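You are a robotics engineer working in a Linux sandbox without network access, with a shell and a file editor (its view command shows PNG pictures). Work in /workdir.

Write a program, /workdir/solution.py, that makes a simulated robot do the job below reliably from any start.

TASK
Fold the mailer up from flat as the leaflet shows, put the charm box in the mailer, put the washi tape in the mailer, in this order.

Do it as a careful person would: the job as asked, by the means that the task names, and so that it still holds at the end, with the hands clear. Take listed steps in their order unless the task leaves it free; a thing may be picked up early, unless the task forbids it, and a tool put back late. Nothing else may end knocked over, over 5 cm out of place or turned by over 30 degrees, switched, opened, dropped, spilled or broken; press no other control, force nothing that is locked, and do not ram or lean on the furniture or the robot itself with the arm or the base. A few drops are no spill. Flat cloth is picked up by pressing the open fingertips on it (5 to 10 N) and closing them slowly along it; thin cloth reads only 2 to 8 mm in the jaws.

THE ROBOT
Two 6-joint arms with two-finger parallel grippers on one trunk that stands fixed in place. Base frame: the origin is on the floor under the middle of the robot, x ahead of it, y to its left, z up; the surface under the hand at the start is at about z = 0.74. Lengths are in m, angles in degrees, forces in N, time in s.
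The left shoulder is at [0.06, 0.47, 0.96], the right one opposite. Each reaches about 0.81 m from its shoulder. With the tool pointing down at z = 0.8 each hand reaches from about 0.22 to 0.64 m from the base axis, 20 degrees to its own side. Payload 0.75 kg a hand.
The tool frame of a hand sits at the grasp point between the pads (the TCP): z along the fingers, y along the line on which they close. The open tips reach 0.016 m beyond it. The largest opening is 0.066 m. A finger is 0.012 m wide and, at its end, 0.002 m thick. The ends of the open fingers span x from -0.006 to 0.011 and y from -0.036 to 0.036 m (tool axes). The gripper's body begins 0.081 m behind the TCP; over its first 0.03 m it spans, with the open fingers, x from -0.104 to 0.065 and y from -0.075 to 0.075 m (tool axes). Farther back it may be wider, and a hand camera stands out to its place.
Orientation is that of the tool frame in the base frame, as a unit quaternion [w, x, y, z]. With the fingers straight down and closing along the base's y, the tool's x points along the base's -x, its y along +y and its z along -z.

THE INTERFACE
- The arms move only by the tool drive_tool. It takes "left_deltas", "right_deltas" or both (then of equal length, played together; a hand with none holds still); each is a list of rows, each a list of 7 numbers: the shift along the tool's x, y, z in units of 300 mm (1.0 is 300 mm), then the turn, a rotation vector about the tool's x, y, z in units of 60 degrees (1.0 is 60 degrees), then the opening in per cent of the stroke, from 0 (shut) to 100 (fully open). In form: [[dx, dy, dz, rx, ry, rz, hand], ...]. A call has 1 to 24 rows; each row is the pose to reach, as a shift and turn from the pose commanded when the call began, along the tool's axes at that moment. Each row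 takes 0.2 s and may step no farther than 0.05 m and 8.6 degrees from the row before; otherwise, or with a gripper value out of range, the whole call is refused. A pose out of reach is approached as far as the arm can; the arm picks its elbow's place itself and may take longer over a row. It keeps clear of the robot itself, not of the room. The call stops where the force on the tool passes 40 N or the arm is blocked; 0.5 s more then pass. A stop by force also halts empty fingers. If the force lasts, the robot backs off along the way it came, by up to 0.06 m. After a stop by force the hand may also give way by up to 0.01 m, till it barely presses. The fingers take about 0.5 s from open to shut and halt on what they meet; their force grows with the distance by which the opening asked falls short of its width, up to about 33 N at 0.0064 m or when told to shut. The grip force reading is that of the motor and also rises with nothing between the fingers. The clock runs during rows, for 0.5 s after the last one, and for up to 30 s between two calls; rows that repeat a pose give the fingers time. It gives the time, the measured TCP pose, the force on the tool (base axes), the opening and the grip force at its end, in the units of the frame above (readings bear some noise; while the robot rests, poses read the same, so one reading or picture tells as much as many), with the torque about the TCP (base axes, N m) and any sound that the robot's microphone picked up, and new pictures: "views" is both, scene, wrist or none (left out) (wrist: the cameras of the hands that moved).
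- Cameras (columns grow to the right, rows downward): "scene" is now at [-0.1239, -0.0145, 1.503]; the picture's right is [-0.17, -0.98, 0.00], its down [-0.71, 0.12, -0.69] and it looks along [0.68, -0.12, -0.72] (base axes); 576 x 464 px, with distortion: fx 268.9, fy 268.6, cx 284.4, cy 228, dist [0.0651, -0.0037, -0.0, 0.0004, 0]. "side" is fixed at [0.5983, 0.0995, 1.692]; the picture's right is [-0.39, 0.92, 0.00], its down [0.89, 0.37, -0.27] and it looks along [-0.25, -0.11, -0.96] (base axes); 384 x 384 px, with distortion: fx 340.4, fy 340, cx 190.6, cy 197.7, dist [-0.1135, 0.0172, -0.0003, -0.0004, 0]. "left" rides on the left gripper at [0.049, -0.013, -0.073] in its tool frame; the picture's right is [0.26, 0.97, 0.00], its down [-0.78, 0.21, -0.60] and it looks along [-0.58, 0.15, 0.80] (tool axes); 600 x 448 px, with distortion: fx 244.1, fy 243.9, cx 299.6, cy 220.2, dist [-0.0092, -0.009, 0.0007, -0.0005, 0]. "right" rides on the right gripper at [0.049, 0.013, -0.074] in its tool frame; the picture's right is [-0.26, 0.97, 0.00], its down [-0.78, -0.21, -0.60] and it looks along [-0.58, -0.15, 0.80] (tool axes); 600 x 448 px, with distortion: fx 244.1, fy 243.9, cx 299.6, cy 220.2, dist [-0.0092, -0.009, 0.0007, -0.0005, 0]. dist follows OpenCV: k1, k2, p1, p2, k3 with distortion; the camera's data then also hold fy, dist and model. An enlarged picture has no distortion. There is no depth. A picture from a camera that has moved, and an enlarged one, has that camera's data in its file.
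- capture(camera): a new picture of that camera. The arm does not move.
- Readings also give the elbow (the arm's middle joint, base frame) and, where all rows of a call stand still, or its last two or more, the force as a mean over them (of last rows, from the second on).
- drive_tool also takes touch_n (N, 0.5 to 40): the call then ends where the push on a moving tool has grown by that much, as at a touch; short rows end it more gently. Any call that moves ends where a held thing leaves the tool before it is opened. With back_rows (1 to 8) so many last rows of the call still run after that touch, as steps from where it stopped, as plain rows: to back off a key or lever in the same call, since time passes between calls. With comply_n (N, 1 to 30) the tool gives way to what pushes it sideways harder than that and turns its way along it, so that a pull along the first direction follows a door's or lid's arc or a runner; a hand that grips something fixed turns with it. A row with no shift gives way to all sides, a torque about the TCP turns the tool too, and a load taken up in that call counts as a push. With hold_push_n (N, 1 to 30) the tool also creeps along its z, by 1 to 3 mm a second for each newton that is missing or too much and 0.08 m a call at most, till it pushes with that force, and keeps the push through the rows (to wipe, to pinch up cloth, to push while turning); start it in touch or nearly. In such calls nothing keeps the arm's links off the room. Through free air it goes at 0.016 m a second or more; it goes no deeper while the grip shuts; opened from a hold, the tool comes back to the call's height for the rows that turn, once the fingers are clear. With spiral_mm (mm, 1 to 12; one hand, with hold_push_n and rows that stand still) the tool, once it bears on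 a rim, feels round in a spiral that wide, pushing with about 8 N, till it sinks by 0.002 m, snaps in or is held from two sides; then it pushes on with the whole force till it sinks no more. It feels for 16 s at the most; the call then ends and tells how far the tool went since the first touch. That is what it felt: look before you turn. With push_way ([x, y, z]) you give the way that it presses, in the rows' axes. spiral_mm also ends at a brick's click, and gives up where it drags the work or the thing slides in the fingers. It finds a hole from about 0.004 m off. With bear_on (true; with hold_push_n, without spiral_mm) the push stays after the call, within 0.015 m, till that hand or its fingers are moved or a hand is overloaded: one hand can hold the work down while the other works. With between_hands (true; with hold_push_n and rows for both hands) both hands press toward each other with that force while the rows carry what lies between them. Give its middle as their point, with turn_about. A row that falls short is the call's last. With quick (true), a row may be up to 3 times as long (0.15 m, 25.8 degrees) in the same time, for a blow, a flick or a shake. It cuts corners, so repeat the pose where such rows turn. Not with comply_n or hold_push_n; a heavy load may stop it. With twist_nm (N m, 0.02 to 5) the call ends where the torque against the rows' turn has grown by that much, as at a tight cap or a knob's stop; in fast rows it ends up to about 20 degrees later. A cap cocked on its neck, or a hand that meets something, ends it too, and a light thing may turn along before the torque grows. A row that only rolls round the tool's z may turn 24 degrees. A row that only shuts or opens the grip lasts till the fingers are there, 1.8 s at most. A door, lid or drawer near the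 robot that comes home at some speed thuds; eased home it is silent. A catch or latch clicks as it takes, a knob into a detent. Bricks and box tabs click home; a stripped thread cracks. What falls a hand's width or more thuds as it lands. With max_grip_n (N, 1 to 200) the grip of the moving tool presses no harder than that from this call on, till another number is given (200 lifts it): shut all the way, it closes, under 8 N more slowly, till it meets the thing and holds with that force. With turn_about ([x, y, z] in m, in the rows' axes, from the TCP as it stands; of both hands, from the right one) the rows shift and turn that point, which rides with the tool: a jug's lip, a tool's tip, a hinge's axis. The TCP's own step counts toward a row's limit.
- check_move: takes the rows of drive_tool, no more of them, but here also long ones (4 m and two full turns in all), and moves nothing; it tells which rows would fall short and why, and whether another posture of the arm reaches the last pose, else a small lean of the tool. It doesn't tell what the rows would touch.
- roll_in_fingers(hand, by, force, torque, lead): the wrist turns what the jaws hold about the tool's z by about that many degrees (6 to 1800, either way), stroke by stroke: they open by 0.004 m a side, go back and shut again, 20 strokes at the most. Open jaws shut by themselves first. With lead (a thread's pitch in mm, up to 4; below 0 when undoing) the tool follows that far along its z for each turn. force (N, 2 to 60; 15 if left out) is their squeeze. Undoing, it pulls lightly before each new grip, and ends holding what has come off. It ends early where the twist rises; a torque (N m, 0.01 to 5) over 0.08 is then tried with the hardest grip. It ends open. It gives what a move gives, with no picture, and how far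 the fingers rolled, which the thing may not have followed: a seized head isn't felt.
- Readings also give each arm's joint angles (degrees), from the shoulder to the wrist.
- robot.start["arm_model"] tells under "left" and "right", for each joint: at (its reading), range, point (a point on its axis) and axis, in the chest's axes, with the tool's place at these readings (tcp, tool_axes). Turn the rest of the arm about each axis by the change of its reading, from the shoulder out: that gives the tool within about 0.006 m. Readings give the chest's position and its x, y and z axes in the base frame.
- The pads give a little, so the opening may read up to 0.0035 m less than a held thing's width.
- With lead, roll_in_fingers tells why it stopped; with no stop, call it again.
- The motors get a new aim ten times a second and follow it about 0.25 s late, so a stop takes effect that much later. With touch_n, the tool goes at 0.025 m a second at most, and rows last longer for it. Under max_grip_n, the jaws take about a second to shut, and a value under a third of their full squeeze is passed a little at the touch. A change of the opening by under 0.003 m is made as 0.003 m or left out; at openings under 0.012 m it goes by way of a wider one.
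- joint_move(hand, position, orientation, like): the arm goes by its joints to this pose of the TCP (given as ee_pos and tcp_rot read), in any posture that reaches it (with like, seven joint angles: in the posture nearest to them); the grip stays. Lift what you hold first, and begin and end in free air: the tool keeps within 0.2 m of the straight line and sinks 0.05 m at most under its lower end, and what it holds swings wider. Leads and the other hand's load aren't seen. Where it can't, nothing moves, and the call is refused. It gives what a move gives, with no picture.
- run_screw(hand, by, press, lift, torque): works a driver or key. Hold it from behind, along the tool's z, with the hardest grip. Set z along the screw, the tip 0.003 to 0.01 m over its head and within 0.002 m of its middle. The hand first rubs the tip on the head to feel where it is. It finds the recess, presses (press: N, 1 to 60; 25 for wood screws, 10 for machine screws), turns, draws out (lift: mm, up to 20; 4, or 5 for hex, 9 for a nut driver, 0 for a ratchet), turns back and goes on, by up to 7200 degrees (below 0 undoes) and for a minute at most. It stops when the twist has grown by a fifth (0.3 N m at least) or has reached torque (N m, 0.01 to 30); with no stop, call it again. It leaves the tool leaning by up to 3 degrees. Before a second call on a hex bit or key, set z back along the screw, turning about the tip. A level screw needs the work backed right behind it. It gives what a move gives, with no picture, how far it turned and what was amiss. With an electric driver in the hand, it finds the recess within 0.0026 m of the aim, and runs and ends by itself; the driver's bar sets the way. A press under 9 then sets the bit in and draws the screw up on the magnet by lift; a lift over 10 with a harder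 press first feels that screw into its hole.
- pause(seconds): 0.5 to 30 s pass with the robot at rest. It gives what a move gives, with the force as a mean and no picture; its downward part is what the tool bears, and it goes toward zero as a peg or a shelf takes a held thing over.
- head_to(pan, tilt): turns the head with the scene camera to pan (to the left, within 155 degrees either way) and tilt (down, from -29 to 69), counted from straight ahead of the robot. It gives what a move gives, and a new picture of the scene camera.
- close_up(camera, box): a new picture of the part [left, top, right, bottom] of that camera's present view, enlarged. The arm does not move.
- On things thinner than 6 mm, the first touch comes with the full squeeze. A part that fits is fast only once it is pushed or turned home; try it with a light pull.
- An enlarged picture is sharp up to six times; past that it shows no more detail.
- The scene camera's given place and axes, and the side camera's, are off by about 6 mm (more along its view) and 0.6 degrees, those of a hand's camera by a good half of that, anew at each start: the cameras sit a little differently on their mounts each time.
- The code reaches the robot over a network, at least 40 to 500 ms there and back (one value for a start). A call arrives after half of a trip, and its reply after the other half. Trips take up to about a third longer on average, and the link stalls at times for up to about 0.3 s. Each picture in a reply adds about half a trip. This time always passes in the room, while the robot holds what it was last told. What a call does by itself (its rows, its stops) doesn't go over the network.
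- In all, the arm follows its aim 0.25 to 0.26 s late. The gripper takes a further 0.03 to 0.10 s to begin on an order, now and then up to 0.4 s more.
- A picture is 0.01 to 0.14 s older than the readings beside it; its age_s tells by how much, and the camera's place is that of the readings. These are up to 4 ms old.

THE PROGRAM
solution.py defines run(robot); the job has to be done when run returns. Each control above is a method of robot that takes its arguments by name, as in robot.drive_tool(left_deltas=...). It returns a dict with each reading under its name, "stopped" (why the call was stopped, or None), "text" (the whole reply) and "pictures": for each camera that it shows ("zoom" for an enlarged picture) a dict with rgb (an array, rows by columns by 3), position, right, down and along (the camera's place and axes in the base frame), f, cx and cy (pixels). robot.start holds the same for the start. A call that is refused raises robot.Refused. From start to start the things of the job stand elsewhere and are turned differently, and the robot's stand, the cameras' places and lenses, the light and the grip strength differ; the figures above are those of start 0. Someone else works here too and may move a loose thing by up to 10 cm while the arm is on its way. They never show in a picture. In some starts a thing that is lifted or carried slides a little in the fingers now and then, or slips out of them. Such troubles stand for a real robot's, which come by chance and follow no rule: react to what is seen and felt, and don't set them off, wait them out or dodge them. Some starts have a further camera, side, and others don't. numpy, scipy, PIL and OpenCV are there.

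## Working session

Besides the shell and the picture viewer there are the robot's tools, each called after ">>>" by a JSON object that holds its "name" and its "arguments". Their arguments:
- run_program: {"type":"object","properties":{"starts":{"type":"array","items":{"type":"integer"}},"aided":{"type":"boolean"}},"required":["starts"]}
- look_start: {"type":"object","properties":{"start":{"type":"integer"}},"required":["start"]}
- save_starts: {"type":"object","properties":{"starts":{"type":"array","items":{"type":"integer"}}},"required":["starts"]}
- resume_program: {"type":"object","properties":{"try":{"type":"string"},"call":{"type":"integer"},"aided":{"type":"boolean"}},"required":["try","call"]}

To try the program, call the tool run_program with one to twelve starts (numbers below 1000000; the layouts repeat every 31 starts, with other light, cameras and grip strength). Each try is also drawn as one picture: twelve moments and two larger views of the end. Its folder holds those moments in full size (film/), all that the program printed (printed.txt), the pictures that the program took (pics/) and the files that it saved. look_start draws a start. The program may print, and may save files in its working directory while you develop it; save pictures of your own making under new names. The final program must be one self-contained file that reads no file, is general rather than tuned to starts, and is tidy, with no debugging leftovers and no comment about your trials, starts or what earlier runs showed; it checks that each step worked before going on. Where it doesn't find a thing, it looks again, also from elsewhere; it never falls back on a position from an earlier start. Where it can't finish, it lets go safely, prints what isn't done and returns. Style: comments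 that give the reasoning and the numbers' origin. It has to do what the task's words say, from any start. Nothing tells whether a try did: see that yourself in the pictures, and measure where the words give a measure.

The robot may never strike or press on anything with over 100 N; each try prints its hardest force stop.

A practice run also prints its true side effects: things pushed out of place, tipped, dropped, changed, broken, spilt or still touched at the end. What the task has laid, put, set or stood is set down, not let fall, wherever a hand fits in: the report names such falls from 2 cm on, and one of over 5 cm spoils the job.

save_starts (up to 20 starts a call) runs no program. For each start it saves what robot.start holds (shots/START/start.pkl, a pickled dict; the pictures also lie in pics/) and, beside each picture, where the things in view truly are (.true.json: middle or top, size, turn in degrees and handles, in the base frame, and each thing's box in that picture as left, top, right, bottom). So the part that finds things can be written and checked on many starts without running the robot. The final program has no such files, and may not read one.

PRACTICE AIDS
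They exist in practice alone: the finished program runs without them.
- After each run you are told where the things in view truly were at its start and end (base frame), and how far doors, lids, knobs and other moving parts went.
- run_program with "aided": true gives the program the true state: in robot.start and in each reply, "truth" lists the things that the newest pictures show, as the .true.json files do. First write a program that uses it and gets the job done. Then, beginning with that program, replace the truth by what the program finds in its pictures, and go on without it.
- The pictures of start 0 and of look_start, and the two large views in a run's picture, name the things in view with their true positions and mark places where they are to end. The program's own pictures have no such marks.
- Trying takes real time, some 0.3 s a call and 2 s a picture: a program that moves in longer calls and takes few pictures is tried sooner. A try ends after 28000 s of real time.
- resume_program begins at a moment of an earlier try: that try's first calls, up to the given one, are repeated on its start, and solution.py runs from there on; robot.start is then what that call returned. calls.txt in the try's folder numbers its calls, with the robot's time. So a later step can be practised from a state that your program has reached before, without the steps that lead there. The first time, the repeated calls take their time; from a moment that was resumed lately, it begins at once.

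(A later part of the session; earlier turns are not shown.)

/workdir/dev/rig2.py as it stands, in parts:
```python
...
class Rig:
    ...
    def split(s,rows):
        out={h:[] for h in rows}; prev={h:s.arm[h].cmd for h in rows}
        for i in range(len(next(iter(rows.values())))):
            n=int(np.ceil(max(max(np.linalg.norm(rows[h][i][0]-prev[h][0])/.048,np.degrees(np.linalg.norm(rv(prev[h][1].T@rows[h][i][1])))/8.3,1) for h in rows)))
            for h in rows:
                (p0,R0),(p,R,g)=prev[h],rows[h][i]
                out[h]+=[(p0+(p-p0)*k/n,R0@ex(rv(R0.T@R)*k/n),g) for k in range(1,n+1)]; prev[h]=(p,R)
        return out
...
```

View /workdir/runs/076_start24/film.png

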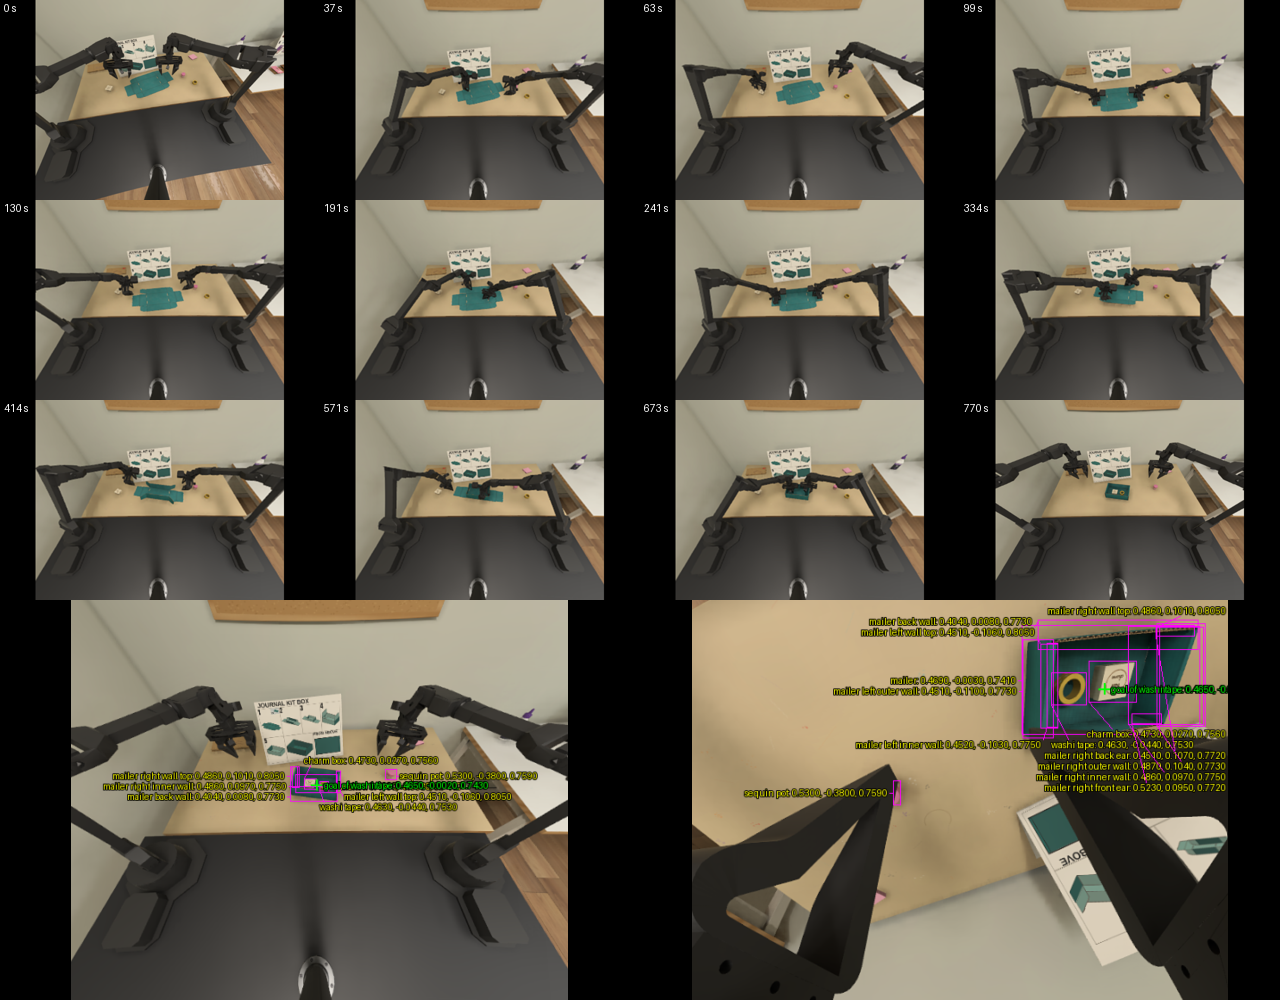

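```bash
cd /workdir; ls runs/076_start24 runs/076_start24/film; ls runs/076_start24/pics | tail -5; python3 - <<'E'
import glob
from PIL import Image, ImageDraw
dirs=sorted(glob.glob('/workdir/runs/07[67]_start*'))
W=Image.new('RGB',(4*400,3*300))
for i,d in enumerate(dirs):
    z=sorted(glob.glob(d+'/pics/*zoom*.png'))
    if not z: print('none',d); continue
    im=Image.open(z[-1]).convert('RGB'); im.thumbnail((400,300))
    ImageDraw.Draw(im).text((4,4),d.split('_')[-1],fill=(255,0,0))
    W.paste(im,(400*(i%4),300*(i//4)))
W.save('/workdir/ends_076_077.png')
E
```

```text
runs/076_start24:
calls.txt
film
film.png
pics
printed.txt
solution.py

runs/076_start24/film:
00_0s.png
01_37s.png
02_63s.png
03_99s.png
04_130s.png
05_191s.png
06_241s.png
07_334s.png
08_414s.png
09_571s.png
10_673s.png
11_770s.png
361_zoom.png
362_zoom.json
362_zoom.png
363_zoom.json
363_zoom.png
```

View /workdir/ends_076_077.png

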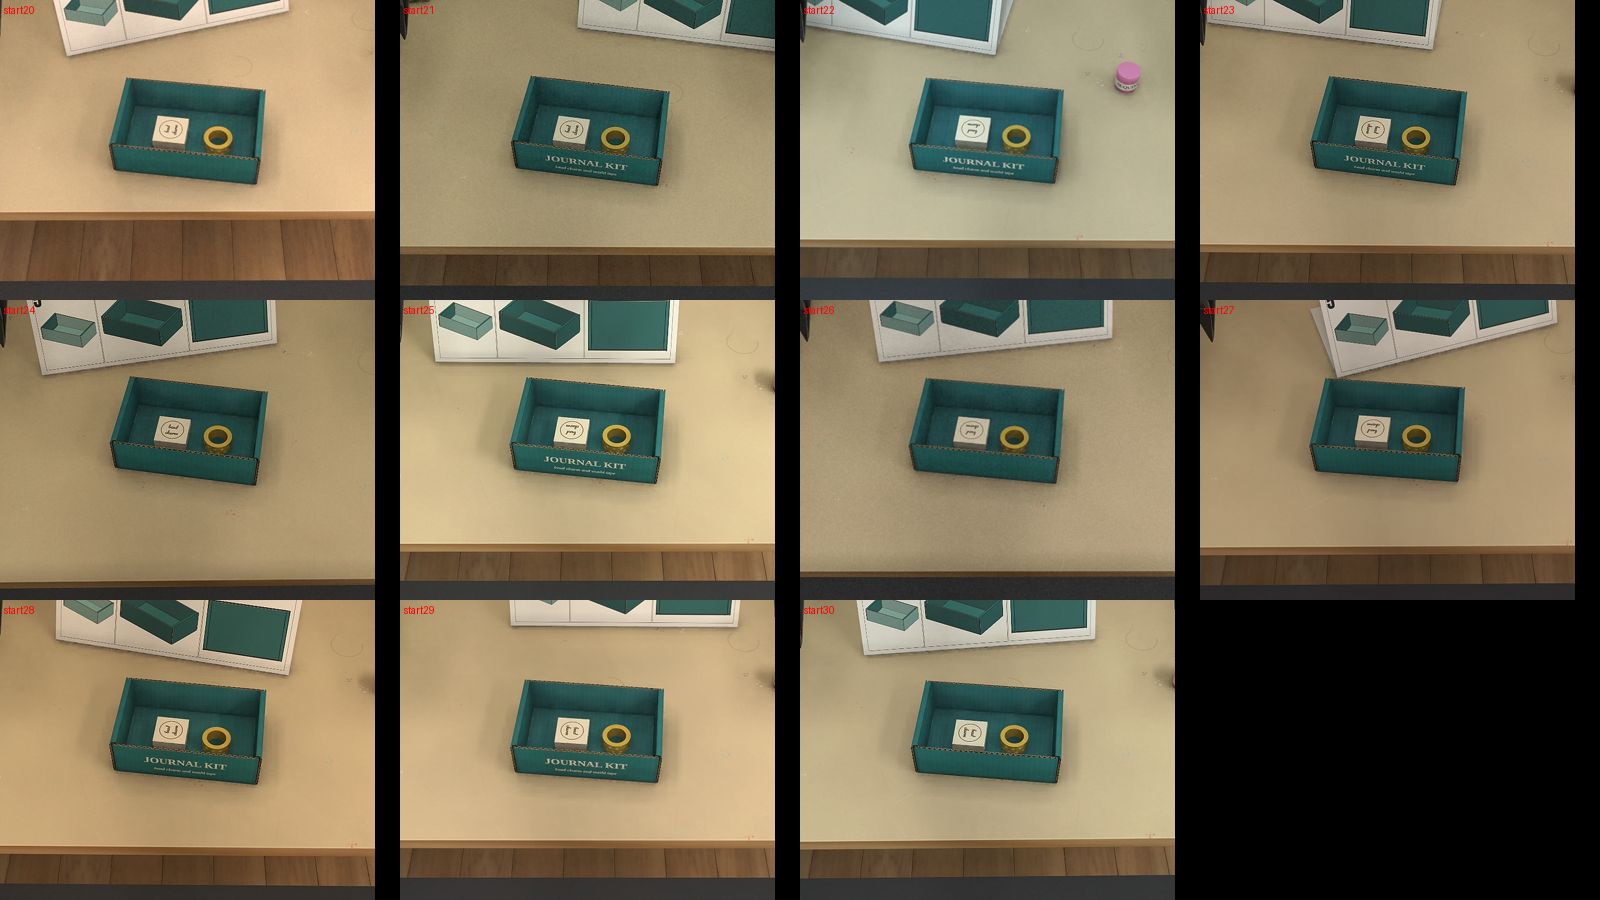

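```bash
cd /workdir; ls *.png | head -40; ls runs/076_start24/pics | head -8; cat runs/077_start27/printed.txt; tail -25 runs/077_start27/calls.txt | cut -c1-220
```

```text
ends_076_077.png
000_left.json
000_left.png
000_right.json
000_right.png
000_scene.json
000_scene.png
000_side.json
000_side.png
fold_wall: stopped in row 3 (right hand): the force on the tool passed its limit at 40 N (the readings are from after the stop); the commanded pose is now the measured one
carry: the charm box is not between the fingers
The mailer is folded, and the charm box and the washi tape are in it.
307 654.9 s drive_tool
308 657.0 s drive_tool
309 657.1 s close_up
310 657.3 s close_up
311 657.4 s close_up
312 658.2 s drive_tool
313 658.3 s close_up
314 658.4 s close_up
315 658.6 s close_up
316 658.7 s close_up
317 660.8 s drive_tool
318 662.0 s drive_tool
319 663.2 s drive_tool
320 664.5 s drive_tool
321 667.7 s drive_tool
322 669.2 s drive_tool
323 672.4 s drive_tool
324 672.5 s close_up
325 675.1 s drive_tool
326 676.5 s drive_tool
327 678.4 s drive_tool
328 682.1 s drive_tool
329 682.1 s close_up
330 682.3 s close_up
331 682.4 s close_up
```

>>> {"name": "run_program", "arguments": {"starts": [500001,500037,500072,500104,500123,500157,500190,500225,500262,500294], "aided": false}}

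```text
start 500001: the program ran to its end; ended at 147 s after 49 calls; force stops 0; side effects: none; picture: runs/078_start500001/film.png
truly, at the start (base frame, m): mailer middle [0.482, -0.019, 0.741], turned -91.0 degrees; charm box middle [0.616, 0.357, 0.753], turned 58.0 degrees; mailer inside top [0.486, -0.019, 0.743], turned -91.0 degrees; washi tape middle [0.471, -0.331, 0.75], turned 118.0 degrees; mailer right front ear middle [0.382, -0.151, 0.741], turned to 0.0 degrees (shut 90.0, open 0.0); mailer front wall middle [0.384, -0.016, 0.741], turned to 0.0 degrees (shut 90.0, open 0.0); mailer right outer wall middle [0.479, -0.159, 0.741], turned to 0.0 degrees (shut 90.0, open 0.0); mailer right wall top middle [0.478, -0.193, 0.741], turned to 0.0 degrees (shut 90.0, open 0.0); mailer right inner wall middle [0.477, -0.228, 0.741], turned to 0.0 degrees (shut 90.0, open 0.0); mailer right back ear middle [0.576, -0.156, 0.741], turned to 0.0 degrees (shut 90.0, open 0.0); mailer left front ear middle [0.389, 0.119, 0.741], turned to 0.0 degrees (shut 90.0, open 0.0); mailer back wall middle [0.581, -0.021, 0.741], turned to 0.0 degrees (shut 90.0, open 0.0); mailer left outer wall middle [0.486, 0.121, 0.741], turned to 0.0 degrees (shut 90.0, open 0.0); sequin pot middle [0.58, -0.33, 0.759], turned -90.0 degrees; mailer left wall top middle [0.487, 0.156, 0.741], turned to 0.0 degrees (shut 90.0, open 0.0); mailer left back ear middle [0.583, 0.114, 0.741], turned to 0.0 degrees (shut 90.0, open 0.0)
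truly, at the end (base frame, m): mailer middle [0.482, -0.019, 0.741], turned -91.0 degrees; charm box middle [0.616, 0.357, 0.753], turned 58.0 degrees; mailer inside top [0.486, -0.019, 0.743], turned -91.0 degrees; washi tape middle [0.471, -0.331, 0.75], turned 118.0 degrees; mailer right inner wall middle [0.477, -0.228, 0.741], turned to 0.0 degrees (shut 90.0, open 0.0); mailer right wall top middle [0.478, -0.193, 0.741], turned to 0.0 degrees (shut 90.0, open 0.0); mailer left inner wall middle [0.488, 0.19, 0.741], turned to 0.0 degrees (shut 90.0, open 0.0); mailer right front ear middle [0.382, -0.151, 0.741], turned to 0.0 degrees (shut 90.0, open 0.0); mailer right outer wall middle [0.479, -0.159, 0.741], turned to 0.0 degrees (shut 90.0, open 0.0); mailer left wall top middle [0.487, 0.156, 0.741], turned to 0.0 degrees (shut 90.0, open 0.0); mailer left front ear middle [0.389, 0.119, 0.741], turned to 0.0 degrees (shut 90.0, open 0.0); mailer left outer wall middle [0.486, 0.121, 0.741], turned to 0.0 degrees (shut 90.0, open 0.0); sequin pot middle [0.58, -0.33, 0.759], turned -90.0 degrees; mailer right back ear middle [0.576, -0.156, 0.741], turned to 0.0 degrees (shut 90.0, open 0.0); mailer left back ear middle [0.583, 0.114, 0.741], turned to 0.0 degrees (shut 90.0, open 0.0); mailer front wall middle [0.384, -0.016, 0.741], turned to 0.0 degrees (shut 90.0, open 0.0)
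truly, parts that move: mailer right front ear turns from 90 (shut) to 0 (open) degrees: 0 at the start, 0 to 0 on the way, 0 at the end; mailer front wall turns from 90 (shut) to 0 (open) degrees: 0 at the start, 0 to 0 on the way, 0 at the end; mailer right outer wall turns from 90 (shut) to 0 (open) degrees: 0 at the start, 0 to 0 on the way, 0 at the end; mailer right wall top turns from 90 (shut) to 0 (open) degrees: 0 at the start, 0 to 0 on the way, 0 at the end; mailer right inner wall turns from 90 (shut) to 0 (open) degrees: 0 at the start, 0 to 0 on the way, 0 at the end; mailer right back ear turns from 90 (shut) to 0 (open) degrees: 0 at the start, 0 to 0 on the way, 0 at the end; mailer left front ear turns from 90 (shut) to 0 (open) degrees: 0 at the start, 0 to 0 on the way, 0 at the end; mailer back wall turns from 90 (shut) to 0 (open) degrees: 0 at the start, 0 to 0 on the way, 0 at the end
Stopped: the pictures of the flat mailer do not agree. Not done: fold the mailer, put the charm box in, put the washi tape in.

start 500037: the program ran to its end; ended at 708 s after 310 calls; force stops 0; side effects: none; picture: runs/078_start500037/film.png
truly, at the start (base frame, m): mailer middle [0.391, 0.027, 0.741], turned -96.0 degrees; charm box middle [0.479, 0.331, 0.753], turned -153.0 degrees; mailer inside top [0.394, 0.026, 0.743], turned -96.0 degrees; washi tape middle [0.432, -0.339, 0.75], turned -108.0 degrees; mailer right wall top middle [0.372, -0.147, 0.741], turned to 0.0 degrees (shut 90.0, open 0.0); mailer right outer wall middle [0.376, -0.113, 0.741], turned to 0.0 degrees (shut 90.0, open 0.0); mailer right front ear middle [0.28, -0.097, 0.741], turned to 0.0 degrees (shut 90.0, open 0.0); mailer right inner wall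 middle [0.368, -0.181, 0.741], turned to 0.0 degrees (shut 90.0, open 0.0); mailer left front ear middle [0.309, 0.171, 0.741], turned to 0.0 degrees (shut 90.0, open 0.0); mailer right back ear middle [0.472, -0.118, 0.741], turned to 0.0 degrees (shut 90.0, open 0.0); mailer left outer wall middle [0.405, 0.166, 0.741], turned to 0.0 degrees (shut 90.0, open 0.0); mailer left wall top middle [0.409, 0.2, 0.741], turned to 0.0 degrees (shut 90.0, open 0.0); mailer left inner wall middle [0.413, 0.235, 0.741], turned to 0.0 degrees (shut 90.0, open 0.0); mailer front wall middle [0.293, 0.037, 0.741], turned to 0.0 degrees (shut 90.0, open 0.0); mailer back wall middle [0.488, 0.016, 0.741], turned to 0.0 degrees (shut 90.0, open 0.0); mailer left back ear middle [0.501, 0.15, 0.741], turned to 0.0 degrees (shut 90.0, open 0.0)
truly, at the end (base frame, m): mailer middle [0.466, 0.003, 0.741], turned -96.0 degrees; charm box middle [0.47, 0.035, 0.756], turned -95.0 degrees; mailer inside top [0.47, 0.002, 0.743], turned -96.0 degrees; washi tape middle [0.463, -0.04, 0.753], turned -89.0 degrees; mailer right wall top middle [0.455, -0.102, 0.805], turned to 80.7 degrees (shut 90.0, open 0.0); mailer left wall top middle [0.477, 0.107, 0.805], turned to 80.4 degrees (shut 90.0, open 0.0); mailer right outer wall middle [0.455, -0.105, 0.773], turned to 89.6 degrees (shut 90.0, open 0.0); mailer right front ear middle [0.419, -0.098, 0.772], turned to 89.6 degrees (shut 90.0, open 0.0); mailer left front ear middle [0.441, 0.111, 0.772], turned to 89.6 degrees (shut 90.0, open 0.0); mailer right inner wall middle [0.456, -0.098, 0.775], turned to 98.6 degrees (shut 90.0, open 0.0); sequin pot middle [0.53, -0.28, 0.759], turned -90.0 degrees; mailer left outer wall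 middle [0.478, 0.11, 0.773], turned to 89.6 degrees (shut 90.0, open 0.0); mailer left inner wall middle [0.477, 0.103, 0.775], turned to 98.9 degrees (shut 90.0, open 0.0); mailer right back ear middle [0.492, -0.106, 0.772], turned to 89.6 degrees (shut 90.0, open 0.0); mailer left back ear middle [0.514, 0.103, 0.772], turned to 89.6 degrees (shut 90.0, open 0.0); mailer front wall middle [0.4, 0.009, 0.773], turned to 90.4 degrees (shut 90.0, open 0.0)
truly, parts that move: mailer right wall top turns from 90 (shut) to 0 (open) degrees: 0 at the start, 0 to 99.4 on the way, 80.7 at the end; mailer right outer wall turns from 90 (shut) to 0 (open) degrees: 0 at the start, -0.1 to 90.4 on the way, 89.6 at the end; mailer right front ear turns from 90 (shut) to 0 (open) degrees: 0 at the start, -76.8 to 172 on the way, 89.6 at the end; mailer right inner wall turns from 90 (shut) to 0 (open) degrees: 0 at the start, 0 to 109.3 on the way, 98.6 at the end; mailer left front ear turns from 90 (shut) to 0 (open) degrees: 0 at the start, -76.8 to 172 on the way, 89.6 at the end; mailer right back ear turns from 90 (shut) to 0 (open) degrees: 0 at the start, -76.3 to 172 on the way, 89.6 at the end; mailer left outer wall turns from 90 (shut) to 0 (open) degrees: 0 at the start, -2.1 to 90.2 on the way, 89.6 at the end; mailer left wall top turns from 90 (shut) to 0 (open) degrees: 0 at the start, 0 to 98.6 on the way, 80.4 at the end
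The mailer is folded, and the charm box and the washi tape are in it.

start 500072: the program ran to its end; ended at 659 s after 299 calls; force stops 1, the hardest at 40 N; side effects: none; picture: runs/078_start500072/film.png
truly, at the start (base frame, m): mailer middle [0.458, 0.047, 0.741], turned -88.0 degrees; charm box middle [0.49, 0.357, 0.753], turned 105.0 degrees; mailer inside top [0.462, 0.047, 0.743], turned -88.0 degrees; washi tape middle [0.357, -0.288, 0.75], turned 28.0 degrees; mailer right front ear middle [0.366, -0.092, 0.741], turned to 0.0 degrees (shut 90.0, open 0.0); mailer right outer wall middle [0.463, -0.093, 0.741], turned to 0.0 degrees (shut 90.0, open 0.0); mailer front wall middle [0.36, 0.043, 0.741], turned to 0.0 degrees (shut 90.0, open 0.0); mailer right wall top middle [0.464, -0.128, 0.741], turned to 0.0 degrees (shut 90.0, open 0.0); mailer right inner wall middle [0.466, -0.162, 0.741], turned to 0.0 degrees (shut 90.0, open 0.0); mailer left inner wall middle [0.45, 0.256, 0.741], turned to 0.0 degrees (shut 90.0, open 0.0); mailer left wall top middle [0.451, 0.221, 0.741], turned to 0.0 degrees (shut 90.0, open 0.0); mailer left outer wall middle [0.452, 0.187, 0.741], turned to 0.0 degrees (shut 90.0, open 0.0); mailer left front ear middle [0.356, 0.178, 0.741], turned to 0.0 degrees (shut 90.0, open 0.0); mailer right back ear middle [0.559, -0.084, 0.741], turned to 0.0 degrees (shut 90.0, open 0.0); mailer left back ear middle [0.549, 0.185, 0.741], turned to 0.0 degrees (shut 90.0, open 0.0); mailer back wall middle [0.556, 0.05, 0.741], turned to 0.0 degrees (shut 90.0, open 0.0)
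truly, at the end (base frame, m): mailer middle [0.468, -0.001, 0.741], turned -96.0 degrees; charm box middle [0.469, 0.025, 0.756], turned 173.0 degrees; mailer inside top [0.472, -0.002, 0.743], turned -96.0 degrees; washi tape middle [0.465, -0.044, 0.753], turned 61.0 degrees; mailer right wall top middle [0.457, -0.106, 0.805], turned to 80.5 degrees (shut 90.0, open 0.0); mailer left wall top middle [0.479, 0.103, 0.805], turned to 80.0 degrees (shut 90.0, open 0.0); mailer right outer wall middle [0.457, -0.109, 0.773], turned to 89.6 degrees (shut 90.0, open 0.0); mailer right inner wall middle [0.457, -0.102, 0.775], turned to 98.8 degrees (shut 90.0, open 0.0); mailer left front ear middle [0.442, 0.107, 0.772], turned to 89.6 degrees (shut 90.0, open 0.0); mailer right back ear middle [0.494, -0.11, 0.772], turned to 89.6 degrees (shut 90.0, open 0.0); mailer left outer wall middle [0.479, 0.107, 0.773], turned to 89.6 degrees (shut 90.0, open 0.0); mailer left inner wall middle [0.478, 0.1, 0.775], turned to 99.2 degrees (shut 90.0, open 0.0); mailer left back ear middle [0.515, 0.099, 0.772], turned to 89.6 degrees (shut 90.0, open 0.0); sequin pot middle [0.58, -0.33, 0.759], turned -90.0 degrees; mailer front wall middle [0.402, 0.006, 0.773], turned to 90.2 degrees (shut 90.0, open 0.0); mailer back wall middle [0.534, -0.008, 0.773], turned to 89.2 degrees (shut 90.0, open 0.0)
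truly, parts that move: mailer right front ear turns from 90 (shut) to 0 (open) degrees: 0 at the start, -78.5 to 172 on the way, 89.6 at the end; mailer right outer wall turns from 90 (shut) to 0 (open) degrees: 0 at the start, -0.1 to 90.4 on the way, 89.6 at the end; mailer front wall turns from 90 (shut) to 0 (open) degrees: 0 at the start, -0.1 to 161.4 on the way, 90.2 at the end; mailer right wall top turns from 90 (shut) to 0 (open) degrees: 0 at the start, 0 to 99.5 on the way, 80.5 at the end; mailer right inner wall turns from 90 (shut) to 0 (open) degrees: 0 at the start, 0 to 109.2 on the way, 98.8 at the end; mailer left inner wall turns from 90 (shut) to 0 (open) degrees: 0 at the start, -0.1 to 110.6 on the way, 99.2 at the end; mailer left wall top turns from 90 (shut) to 0 (open) degrees: 0 at the start, 0 to 98.8 on the way, 80 at the end; mailer left outer wall turns from 90 (shut) to 0 (open) degrees: 0 at the start, -2.1 to 90 on the way, 89.6 at the end
fold_wall: stopped in row 4 (right hand): the force on the tool passed its limit at 40 N (the readings are from after the stop); the commanded pose is now the measured one
The mailer is folded, and the charm box and the washi tape are in it.

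start 500104: the program ran to its end; ended at 707 s after 308 calls; force stops 0; side effects: none; picture: runs/078_start500104/film.png
truly, at the start (base frame, m): mailer middle [0.502, -0.005, 0.741], turned -87.0 degrees; charm box middle [0.454, 0.301, 0.753], turned 13.0 degrees; mailer inside top [0.506, -0.005, 0.743], turned -87.0 degrees; washi tape middle [0.364, -0.311, 0.75], turned 78.0 degrees; mailer left front ear middle [0.399, 0.124, 0.741], turned to 0.0 degrees (shut 90.0, open 0.0); mailer left wall top middle [0.493, 0.169, 0.741], turned to 0.0 degrees (shut 90.0, open 0.0); mailer left outer wall middle [0.495, 0.134, 0.741], turned to 0.0 degrees (shut 90.0, open 0.0); mailer left inner wall middle [0.491, 0.204, 0.741], turned to 0.0 degrees (shut 90.0, open 0.0); mailer front wall middle [0.404, -0.011, 0.741], turned to 0.0 degrees (shut 90.0, open 0.0); mailer right front ear middle [0.413, -0.145, 0.741], turned to 0.0 degrees (shut 90.0, open 0.0); mailer left back ear middle [0.592, 0.134, 0.741], turned to 0.0 degrees (shut 90.0, open 0.0); mailer right outer wall middle [0.51, -0.145, 0.741], turned to 0.0 degrees (shut 90.0, open 0.0); mailer right wall top middle [0.511, -0.18, 0.741], turned to 0.0 degrees (shut 90.0, open 0.0); mailer right inner wall middle [0.513, -0.214, 0.741], turned to 0.0 degrees (shut 90.0, open 0.0); mailer back wall middle [0.6, 0.0, 0.741], turned to 0.0 degrees (shut 90.0, open 0.0); mailer right back ear middle [0.606, -0.135, 0.741], turned to 0.0 degrees (shut 90.0, open 0.0)
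truly, at the end (base frame, m): mailer middle [0.467, 0.006, 0.741], turned -98.0 degrees; charm box middle [0.47, 0.034, 0.756], turned 81.0 degrees; mailer inside top [0.471, 0.005, 0.743], turned -98.0 degrees; washi tape middle [0.459, -0.033, 0.753], turned 130.0 degrees; mailer left wall top middle [0.481, 0.11, 0.805], turned to 80.2 degrees (shut 90.0, open 0.0); mailer right wall top middle [0.453, -0.099, 0.805], turned to 80.5 degrees (shut 90.0, open 0.0); mailer left front ear middle [0.445, 0.115, 0.772], turned to 89.6 degrees (shut 90.0, open 0.0); mailer left outer wall middle [0.482, 0.113, 0.773], turned to 89.6 degrees (shut 90.0, open 0.0); mailer right outer wall middle [0.453, -0.102, 0.773], turned to 89.6 degrees (shut 90.0, open 0.0); mailer left inner wall middle [0.481, 0.106, 0.775], turned to 99.1 degrees (shut 90.0, open 0.0); mailer right inner wall middle [0.454, -0.095, 0.775], turned to 98.8 degrees (shut 90.0, open 0.0); mailer right back ear middle [0.49, -0.103, 0.772], turned to 89.6 degrees (shut 90.0, open 0.0); mailer left back ear middle [0.518, 0.105, 0.772], turned to 89.6 degrees (shut 90.0, open 0.0); sequin pot middle [0.58, -0.33, 0.759], turned -90.0 degrees; mailer front wall middle [0.402, 0.015, 0.773], turned to 90.3 degrees (shut 90.0, open 0.0); mailer back wall middle [0.534, -0.003, 0.773], turned to 89.2 degrees (shut 90.0, open 0.0)
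truly, parts that move: mailer left front ear turns from 90 (shut) to 0 (open) degrees: 0 at the start, -74.8 to 172 on the way, 89.6 at the end; mailer left wall top turns from 90 (shut) to 0 (open) degrees: 0 at the start, 0 to 99.4 on the way, 80.2 at the end; mailer left outer wall turns from 90 (shut) to 0 (open) degrees: 0 at the start, -2.7 to 90.4 on the way, 89.6 at the end; mailer left inner wall turns from 90 (shut) to 0 (open) degrees: 0 at the start, -0.1 to 110.9 on the way, 99.1 at the end; mailer front wall turns from 90 (shut) to 0 (open) degrees: 0 at the start, -0.1 to 160.2 on the way, 90.3 at the end; mailer right front ear turns from 90 (shut) to 0 (open) degrees: 0 at the start, -70.7 to 172 on the way, 89.6 at the end; mailer left back ear turns from 90 (shut) to 0 (open) degrees: 0 at the start, -77.2 to 172 on the way, 89.6 at the end; mailer right outer wall turns from 90 (shut) to 0 (open) degrees: 0 at the start, 0 to 90.3 on the way, 89.6 at the end
The mailer is folded, and the charm box and the washi tape are in it.

start 500123: the program ran to its end; ended at 698 s after 321 calls; force stops 0; side effects: none; picture: runs/078_start500123/film.png
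truly, at the start (base frame, m): mailer middle [0.406, 0.003, 0.741], turned -105.0 degrees; charm box middle [0.522, 0.284, 0.753], turned 86.0 degrees; mailer inside top [0.41, 0.002, 0.743], turned -105.0 degrees; washi tape middle [0.509, -0.24, 0.75], turned 11.0 degrees; mailer left front ear middle [0.348, 0.159, 0.741], turned to 0.0 degrees (shut 90.0, open 0.0); mailer left outer wall middle [0.443, 0.139, 0.741], turned to 0.0 degrees (shut 90.0, open 0.0); mailer left wall top middle [0.452, 0.172, 0.741], turned to 0.0 degrees (shut 90.0, open 0.0); mailer left inner wall middle [0.461, 0.205, 0.741], turned to 0.0 degrees (shut 90.0, open 0.0); mailer front wall middle [0.312, 0.029, 0.741], turned to 0.0 degrees (shut 90.0, open 0.0); mailer left back ear middle [0.535, 0.108, 0.741], turned to 0.0 degrees (shut 90.0, open 0.0); mailer right front ear middle [0.277, -0.101, 0.741], turned to 0.0 degrees (shut 90.0, open 0.0); mailer back wall middle [0.501, -0.022, 0.741], turned to 0.0 degrees (shut 90.0, open 0.0); mailer right outer wall middle [0.369, -0.132, 0.741], turned to 0.0 degrees (shut 90.0, open 0.0); mailer right wall top middle [0.36, -0.165, 0.741], turned to 0.0 degrees (shut 90.0, open 0.0); mailer right inner wall middle [0.351, -0.198, 0.741], turned to 0.0 degrees (shut 90.0, open 0.0); mailer right back ear middle [0.464, -0.152, 0.741], turned to 0.0 degrees (shut 90.0, open 0.0)
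truly, at the end (base frame, m): mailer middle [0.457, 0.007, 0.741], turned -96.0 degrees; charm box middle [0.462, 0.034, 0.756], turned 84.0 degrees; mailer inside top [0.461, 0.007, 0.743], turned -96.0 degrees; washi tape middle [0.452, -0.033, 0.753], turned 51.0 degrees; mailer right wall top middle [0.447, -0.098, 0.805], turned to 80.5 degrees (shut 90.0, open 0.0); mailer left wall top middle [0.468, 0.112, 0.805], turned to 80.2 degrees (shut 90.0, open 0.0); mailer left front ear middle [0.431, 0.115, 0.771], turned to 89.6 degrees (shut 90.0, open 0.0); mailer right outer wall middle [0.447, -0.101, 0.773], turned to 89.6 degrees (shut 90.0, open 0.0); mailer left outer wall middle [0.468, 0.115, 0.773], turned to 89.6 degrees (shut 90.0, open 0.0); mailer right inner wall middle [0.447, -0.094, 0.775], turned to 98.8 degrees (shut 90.0, open 0.0); mailer left inner wall middle [0.467, 0.108, 0.775], turned to 99.1 degrees (shut 90.0, open 0.0); mailer right back ear middle [0.484, -0.101, 0.772], turned to 89.6 degrees (shut 90.0, open 0.0); mailer left back ear middle [0.504, 0.108, 0.772], turned to 89.6 degrees (shut 90.0, open 0.0); sequin pot middle [0.58, -0.28, 0.759], turned -90.0 degrees; mailer front wall middle [0.391, 0.014, 0.773], turned to 90.5 degrees (shut 90.0, open 0.0); mailer back wall middle [0.524, 0.001, 0.773], turned to 89.2 degrees (shut 90.0, open 0.0)
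truly, parts that move: mailer left front ear turns from 90 (shut) to 0 (open) degrees: 0 at the start, -77.3 to 172 on the way, 89.6 at the end; mailer left outer wall turns from 90 (shut) to 0 (open) degrees: 0 at the start, -2.9 to 90.3 on the way, 89.6 at the end; mailer left wall top turns from 90 (shut) to 0 (open) degrees: 0 at the start, 0 to 99.1 on the way, 80.2 at the end; mailer left inner wall turns from 90 (shut) to 0 (open) degrees: 0 at the start, -0.1 to 109.8 on the way, 99.1 at the end; mailer front wall turns from 90 (shut) to 0 (open) degrees: 0 at the start, -0.1 to 161 on the way, 90.5 at the end; mailer left back ear turns from 90 (shut) to 0 (open) degrees: 0 at the start, -77.1 to 172 on the way, 89.6 at the end; mailer right front ear turns from 90 (shut) to 0 (open) degrees: 0 at the start, -77.3 to 172 on the way, 89.6 at the end; mailer back wall turns from 90 (shut) to 0 (open) degrees: 0 at the start, 0 to 161 on the way, 89.2 at the end
The mailer is folded, and the charm box and the washi tape are in it.

start 500157: the program ran to its end; ended at 731 s after 302 calls; force stops 0; side effects: none; picture: runs/078_start500157/film.png
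truly, at the start (base frame, m): mailer middle [0.448, -0.043, 0.741], turned -94.0 degrees; charm box middle [0.389, 0.324, 0.753], turned 138.0 degrees; mailer inside top [0.452, -0.044, 0.743], turned -94.0 degrees; washi tape middle [0.384, -0.335, 0.75], turned -81.0 degrees; mailer left front ear middle [0.362, 0.098, 0.741], turned to 0.0 degrees (shut 90.0, open 0.0); mailer right front ear middle [0.342, -0.171, 0.741], turned to 0.0 degrees (shut 90.0, open 0.0); mailer front wall middle [0.351, -0.036, 0.741], turned to 0.0 degrees (shut 90.0, open 0.0); mailer left outer wall middle [0.459, 0.096, 0.741], turned to 0.0 degrees (shut 90.0, open 0.0); mailer left wall top middle [0.461, 0.131, 0.741], turned to 0.0 degrees (shut 90.0, open 0.0); mailer right outer wall middle [0.438, -0.183, 0.741], turned to 0.0 degrees (shut 90.0, open 0.0); mailer left inner wall middle [0.464, 0.165, 0.741], turned to 0.0 degrees (shut 90.0, open 0.0); mailer right wall top middle [0.436, -0.218, 0.741], turned to 0.0 degrees (shut 90.0, open 0.0); mailer right inner wall middle [0.433, -0.252, 0.741], turned to 0.0 degrees (shut 90.0, open 0.0); mailer left back ear middle [0.555, 0.084, 0.741], turned to 0.0 degrees (shut 90.0, open 0.0); mailer right back ear middle [0.535, -0.185, 0.741], turned to 0.0 degrees (shut 90.0, open 0.0); mailer back wall middle [0.546, -0.051, 0.741], turned to 0.0 degrees (shut 90.0, open 0.0)
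truly, at the end (base frame, m): mailer middle [0.456, -0.002, 0.741], turned -97.0 degrees; charm box middle [0.458, 0.024, 0.756], turned 172.0 degrees; mailer inside top [0.46, -0.003, 0.743], turned -97.0 degrees; washi tape middle [0.45, -0.043, 0.753], turned -39.0 degrees; mailer right wall top middle [0.443, -0.107, 0.805], turned to 80.0 degrees (shut 90.0, open 0.0); mailer left wall top middle [0.47, 0.102, 0.805], turned to 80.2 degrees (shut 90.0, open 0.0); mailer left front ear middle [0.434, 0.106, 0.772], turned to 89.6 degrees (shut 90.0, open 0.0); mailer right outer wall middle [0.442, -0.11, 0.773], turned to 89.6 degrees (shut 90.0, open 0.0); mailer right front ear middle [0.407, -0.102, 0.772], turned to 89.6 degrees (shut 90.0, open 0.0); mailer right inner wall middle [0.443, -0.103, 0.775], turned to 99.2 degrees (shut 90.0, open 0.0); mailer left outer wall middle [0.47, 0.105, 0.773], turned to 89.6 degrees (shut 90.0, open 0.0); mailer left inner wall middle [0.469, 0.098, 0.775], turned to 99.1 degrees (shut 90.0, open 0.0); mailer right back ear middle [0.479, -0.111, 0.772], turned to 89.6 degrees (shut 90.0, open 0.0); sequin pot middle [0.53, -0.33, 0.759], turned -90.0 degrees; mailer left back ear middle [0.507, 0.097, 0.772], turned to 89.6 degrees (shut 90.0, open 0.0); mailer front wall middle [0.391, 0.006, 0.773], turned to 90.5 degrees (shut 90.0, open 0.0)
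truly, parts that move: mailer left front ear turns from 90 (shut) to 0 (open) degrees: 0 at the start, -77.5 to 172 on the way, 89.6 at the end; mailer right front ear turns from 90 (shut) to 0 (open) degrees: 0 at the start, -77.5 to 172 on the way, 89.6 at the end; mailer front wall turns from 90 (shut) to 0 (open) degrees: 0 at the start, -0.1 to 161.1 on the way, 90.5 at the end; mailer left outer wall turns from 90 (shut) to 0 (open) degrees: 0 at the start, -3.6 to 90.3 on the way, 89.6 at the end; mailer left wall top turns from 90 (shut) to 0 (open) degrees: 0 at the start, 0 to 97.4 on the way, 80.2 at the end; mailer right outer wall turns from 90 (shut) to 0 (open) degrees: 0 at the start, -0.1 to 90.4 on the way, 89.6 at the end; mailer left inner wall turns from 90 (shut) to 0 (open) degrees: 0 at the start, 0 to 109.7 on the way, 99.1 at the end; mailer right wall top turns from 90 (shut) to 0 (open) degrees: 0 at the start, 0 to 99.4 on the way, 80 at the end
The mailer is folded, and the charm box and the washi tape are in it.

start 500190: the program ran to its end; ended at 867 s after 342 calls; force stops 1, the hardest at 40 N; side effects: none; picture: runs/078_start500190/film.png
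truly, at the start (base frame, m): mailer middle [0.423, 0.023, 0.741], turned -113.0 degrees; charm box middle [0.454, 0.321, 0.753], turned -153.0 degrees; mailer inside top [0.427, 0.022, 0.743], turned -113.0 degrees; washi tape middle [0.354, -0.337, 0.75], turned -90.0 degrees; mailer left front ear middle [0.388, 0.186, 0.741], turned to 0.0 degrees (shut 90.0, open 0.0); mailer left outer wall middle [0.479, 0.152, 0.741], turned to 0.0 degrees (shut 90.0, open 0.0); mailer right inner wall middle [0.34, -0.169, 0.741], turned to 0.0 degrees (shut 90.0, open 0.0); mailer front wall middle [0.333, 0.062, 0.741], turned to 0.0 degrees (shut 90.0, open 0.0); mailer right wall top middle [0.354, -0.137, 0.741], turned to 0.0 degrees (shut 90.0, open 0.0); mailer left wall top middle [0.492, 0.184, 0.741], turned to 0.0 degrees (shut 90.0, open 0.0); mailer right outer wall middle [0.368, -0.105, 0.741], turned to 0.0 degrees (shut 90.0, open 0.0); mailer right back ear middle [0.459, -0.139, 0.741], turned to 0.0 degrees (shut 90.0, open 0.0); mailer left inner wall middle [0.506, 0.216, 0.741], turned to 0.0 degrees (shut 90.0, open 0.0); mailer right front ear middle [0.281, -0.062, 0.741], turned to 0.0 degrees (shut 90.0, open 0.0); mailer left back ear middle [0.565, 0.109, 0.741], turned to 0.0 degrees (shut 90.0, open 0.0); mailer back wall middle [0.513, -0.015, 0.741], turned to 0.0 degrees (shut 90.0, open 0.0)
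truly, at the end (base frame, m): mailer middle [0.46, 0.01, 0.741], turned -95.0 degrees; charm box middle [0.455, 0.035, 0.756], turned -96.0 degrees; mailer inside top [0.463, 0.009, 0.743], turned -95.0 degrees; washi tape middle [0.452, -0.037, 0.753], turned -135.0 degrees; mailer right wall top middle [0.449, -0.095, 0.805], turned to 80.1 degrees (shut 90.0, open 0.0); mailer left wall top middle [0.47, 0.114, 0.805], turned to 80.2 degrees (shut 90.0, open 0.0); mailer left front ear middle [0.433, 0.118, 0.772], turned to 89.6 degrees (shut 90.0, open 0.0); mailer right outer wall middle [0.449, -0.098, 0.773], turned to 89.6 degrees (shut 90.0, open 0.0); mailer right front ear middle [0.413, -0.092, 0.772], turned to 89.6 degrees (shut 90.0, open 0.0); mailer right inner wall middle [0.45, -0.091, 0.775], turned to 99.1 degrees (shut 90.0, open 0.0); mailer left outer wall middle [0.47, 0.118, 0.773], turned to 89.6 degrees (shut 90.0, open 0.0); mailer left inner wall middle [0.469, 0.11, 0.775], turned to 99.1 degrees (shut 90.0, open 0.0); mailer right back ear middle [0.486, -0.099, 0.772], turned to 89.6 degrees (shut 90.0, open 0.0); mailer left back ear middle [0.506, 0.111, 0.772], turned to 89.6 degrees (shut 90.0, open 0.0); sequin pot middle [0.58, -0.33, 0.759], turned -90.0 degrees; mailer front wall middle [0.393, 0.016, 0.773], turned to 90.2 degrees (shut 90.0, open 0.0)
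truly, parts that move: mailer left front ear turns from 90 (shut) to 0 (open) degrees: 0 at the start, -77.5 to 172 on the way, 89.6 at the end; mailer left outer wall turns from 90 (shut) to 0 (open) degrees: 0 at the start, -2.2 to 90.3 on the way, 89.6 at the end; mailer right inner wall turns from 90 (shut) to 0 (open) degrees: 0 at the start, 0 to 108.6 on the way, 99.1 at the end; mailer front wall turns from 90 (shut) to 0 (open) degrees: 0 at the start, 0 to 161.1 on the way, 90.2 at the end; mailer right wall top turns from 90 (shut) to 0 (open) degrees: 0 at the start, 0 to 98.5 on the way, 80.1 at the end; mailer left wall top turns from 90 (shut) to 0 (open) degrees: 0 at the start, 0 to 99.1 on the way, 80.2 at the end; mailer right outer wall turns from 90 (shut) to 0 (open) degrees: 0 at the start, -0.1 to 90.2 on the way, 89.6 at the end; mailer right back ear turns from 90 (shut) to 0 (open) degrees: 0 at the start, -78.2 to 172 on the way, 89.6 at the end
roll_side_wall: stopped in row 1 (right hand): the force on the tool passed its limit at 40 N (the readings are from after the stop); the commanded pose is now the measured one
The mailer is folded, and the charm box and the washi tape are in it.

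start 500225: the program ran to its end; ended at 835 s after 427 calls; force stops 0; side effects: none; picture: runs/078_start500225/film.png
truly, at the start (base frame, m): mailer middle [0.437, 0.065, 0.741], turned 100.0 degrees; charm box middle [0.306, 0.335, 0.753], turned -137.0 degrees; mailer inside top [0.433, 0.064, 0.743], turned 100.0 degrees; washi tape middle [0.31, -0.368, 0.75], turned 48.0 degrees; mailer left back ear middle [0.365, -0.085, 0.741], turned to 0.0 degrees (shut 90.0, open 0.0); mailer right back ear middle [0.318, 0.181, 0.741], turned to 0.0 degrees (shut 90.0, open 0.0); mailer left wall top middle [0.468, -0.107, 0.741], turned to 0.0 degrees (shut 90.0, open 0.0); mailer left outer wall middle [0.461, -0.073, 0.741], turned to 0.0 degrees (shut 90.0, open 0.0); mailer left inner wall middle [0.474, -0.141, 0.741], turned to 0.0 degrees (shut 90.0, open 0.0); mailer back wall middle [0.34, 0.048, 0.741], turned to 0.0 degrees (shut 90.0, open 0.0); mailer right outer wall middle [0.412, 0.203, 0.741], turned to 0.0 degrees (shut 90.0, open 0.0); mailer right wall top middle [0.406, 0.237, 0.741], turned to 0.0 degrees (shut 90.0, open 0.0); mailer right inner wall middle [0.4, 0.271, 0.741], turned to 0.0 degrees (shut 90.0, open 0.0); mailer right front ear middle [0.508, 0.215, 0.741], turned to 0.0 degrees (shut 90.0, open 0.0); sequin pot middle [0.53, -0.28, 0.759], turned -90.0 degrees; mailer left front ear middle [0.556, -0.051, 0.741], turned to 0.0 degrees (shut 90.0, open 0.0)
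truly, at the end (base frame, m): mailer middle [0.469, 0.01, 0.741], turned 82.0 degrees; charm box middle [0.474, 0.041, 0.756], turned 173.0 degrees; mailer inside top [0.465, 0.011, 0.743], turned 82.0 degrees; washi tape middle [0.464, -0.035, 0.753], turned -84.0 degrees; mailer left wall top middle [0.455, -0.094, 0.805], turned to 80.2 degrees (shut 90.0, open 0.0); mailer right wall top middle [0.483, 0.114, 0.805], turned to 80.0 degrees (shut 90.0, open 0.0); mailer right back ear middle [0.447, 0.119, 0.771], turned to 89.6 degrees (shut 90.0, open 0.0); sequin pot middle [0.53, -0.28, 0.759], turned -90.0 degrees; mailer left outer wall middle [0.455, -0.097, 0.773], turned to 89.6 degrees (shut 90.0, open 0.0); mailer left back ear middle [0.419, -0.089, 0.771], turned to 89.6 degrees (shut 90.0, open 0.0); mailer left inner wall middle [0.455, -0.09, 0.775], turned to 99.1 degrees (shut 90.0, open 0.0); mailer right outer wall middle [0.483, 0.118, 0.773], turned to 89.6 degrees (shut 90.0, open 0.0); mailer right inner wall middle [0.482, 0.111, 0.775], turned to 99.2 degrees (shut 90.0, open 0.0); mailer left front ear middle [0.492, -0.099, 0.772], turned to 89.6 degrees (shut 90.0, open 0.0); mailer right front ear middle [0.519, 0.109, 0.772], turned to 89.6 degrees (shut 90.0, open 0.0); mailer back wall middle [0.403, 0.019, 0.773], turned to 90.5 degrees (shut 90.0, open 0.0)
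truly, parts that move: mailer left back ear turns from 90 (shut) to 0 (open) degrees: 0 at the start, -77.8 to 172 on the way, 89.6 at the end; mailer right back ear turns from 90 (shut) to 0 (open) degrees: 0 at the start, -77.8 to 172 on the way, 89.6 at the end; mailer left wall top turns from 90 (shut) to 0 (open) degrees: 0 at the start, 0 to 99.4 on the way, 80.2 at the end; mailer left outer wall turns from 90 (shut) to 0 (open) degrees: 0 at the start, 0 to 90.4 on the way, 89.6 at the end; mailer left inner wall turns from 90 (shut) to 0 (open) degrees: 0 at the start, 0 to 109.1 on the way, 99.1 at the end; mailer back wall turns from 90 (shut) to 0 (open) degrees: 0 at the start, -0.1 to 161.2 on the way, 90.5 at the end; mailer right outer wall turns from 90 (shut) to 0 (open) degrees: 0 at the start, -1.5 to 90.2 on the way, 89.6 at the end; mailer right wall top turns from 90 (shut) to 0 (open) degrees: 0 at the start, 0 to 98.5 on the way, 80 at the end
The mailer is folded, and the charm box and the washi tape are in it.

start 500262: the program ran to its end; ended at 681 s after 313 calls; force stops 0; side effects: none; picture: runs/078_start500262/film.png
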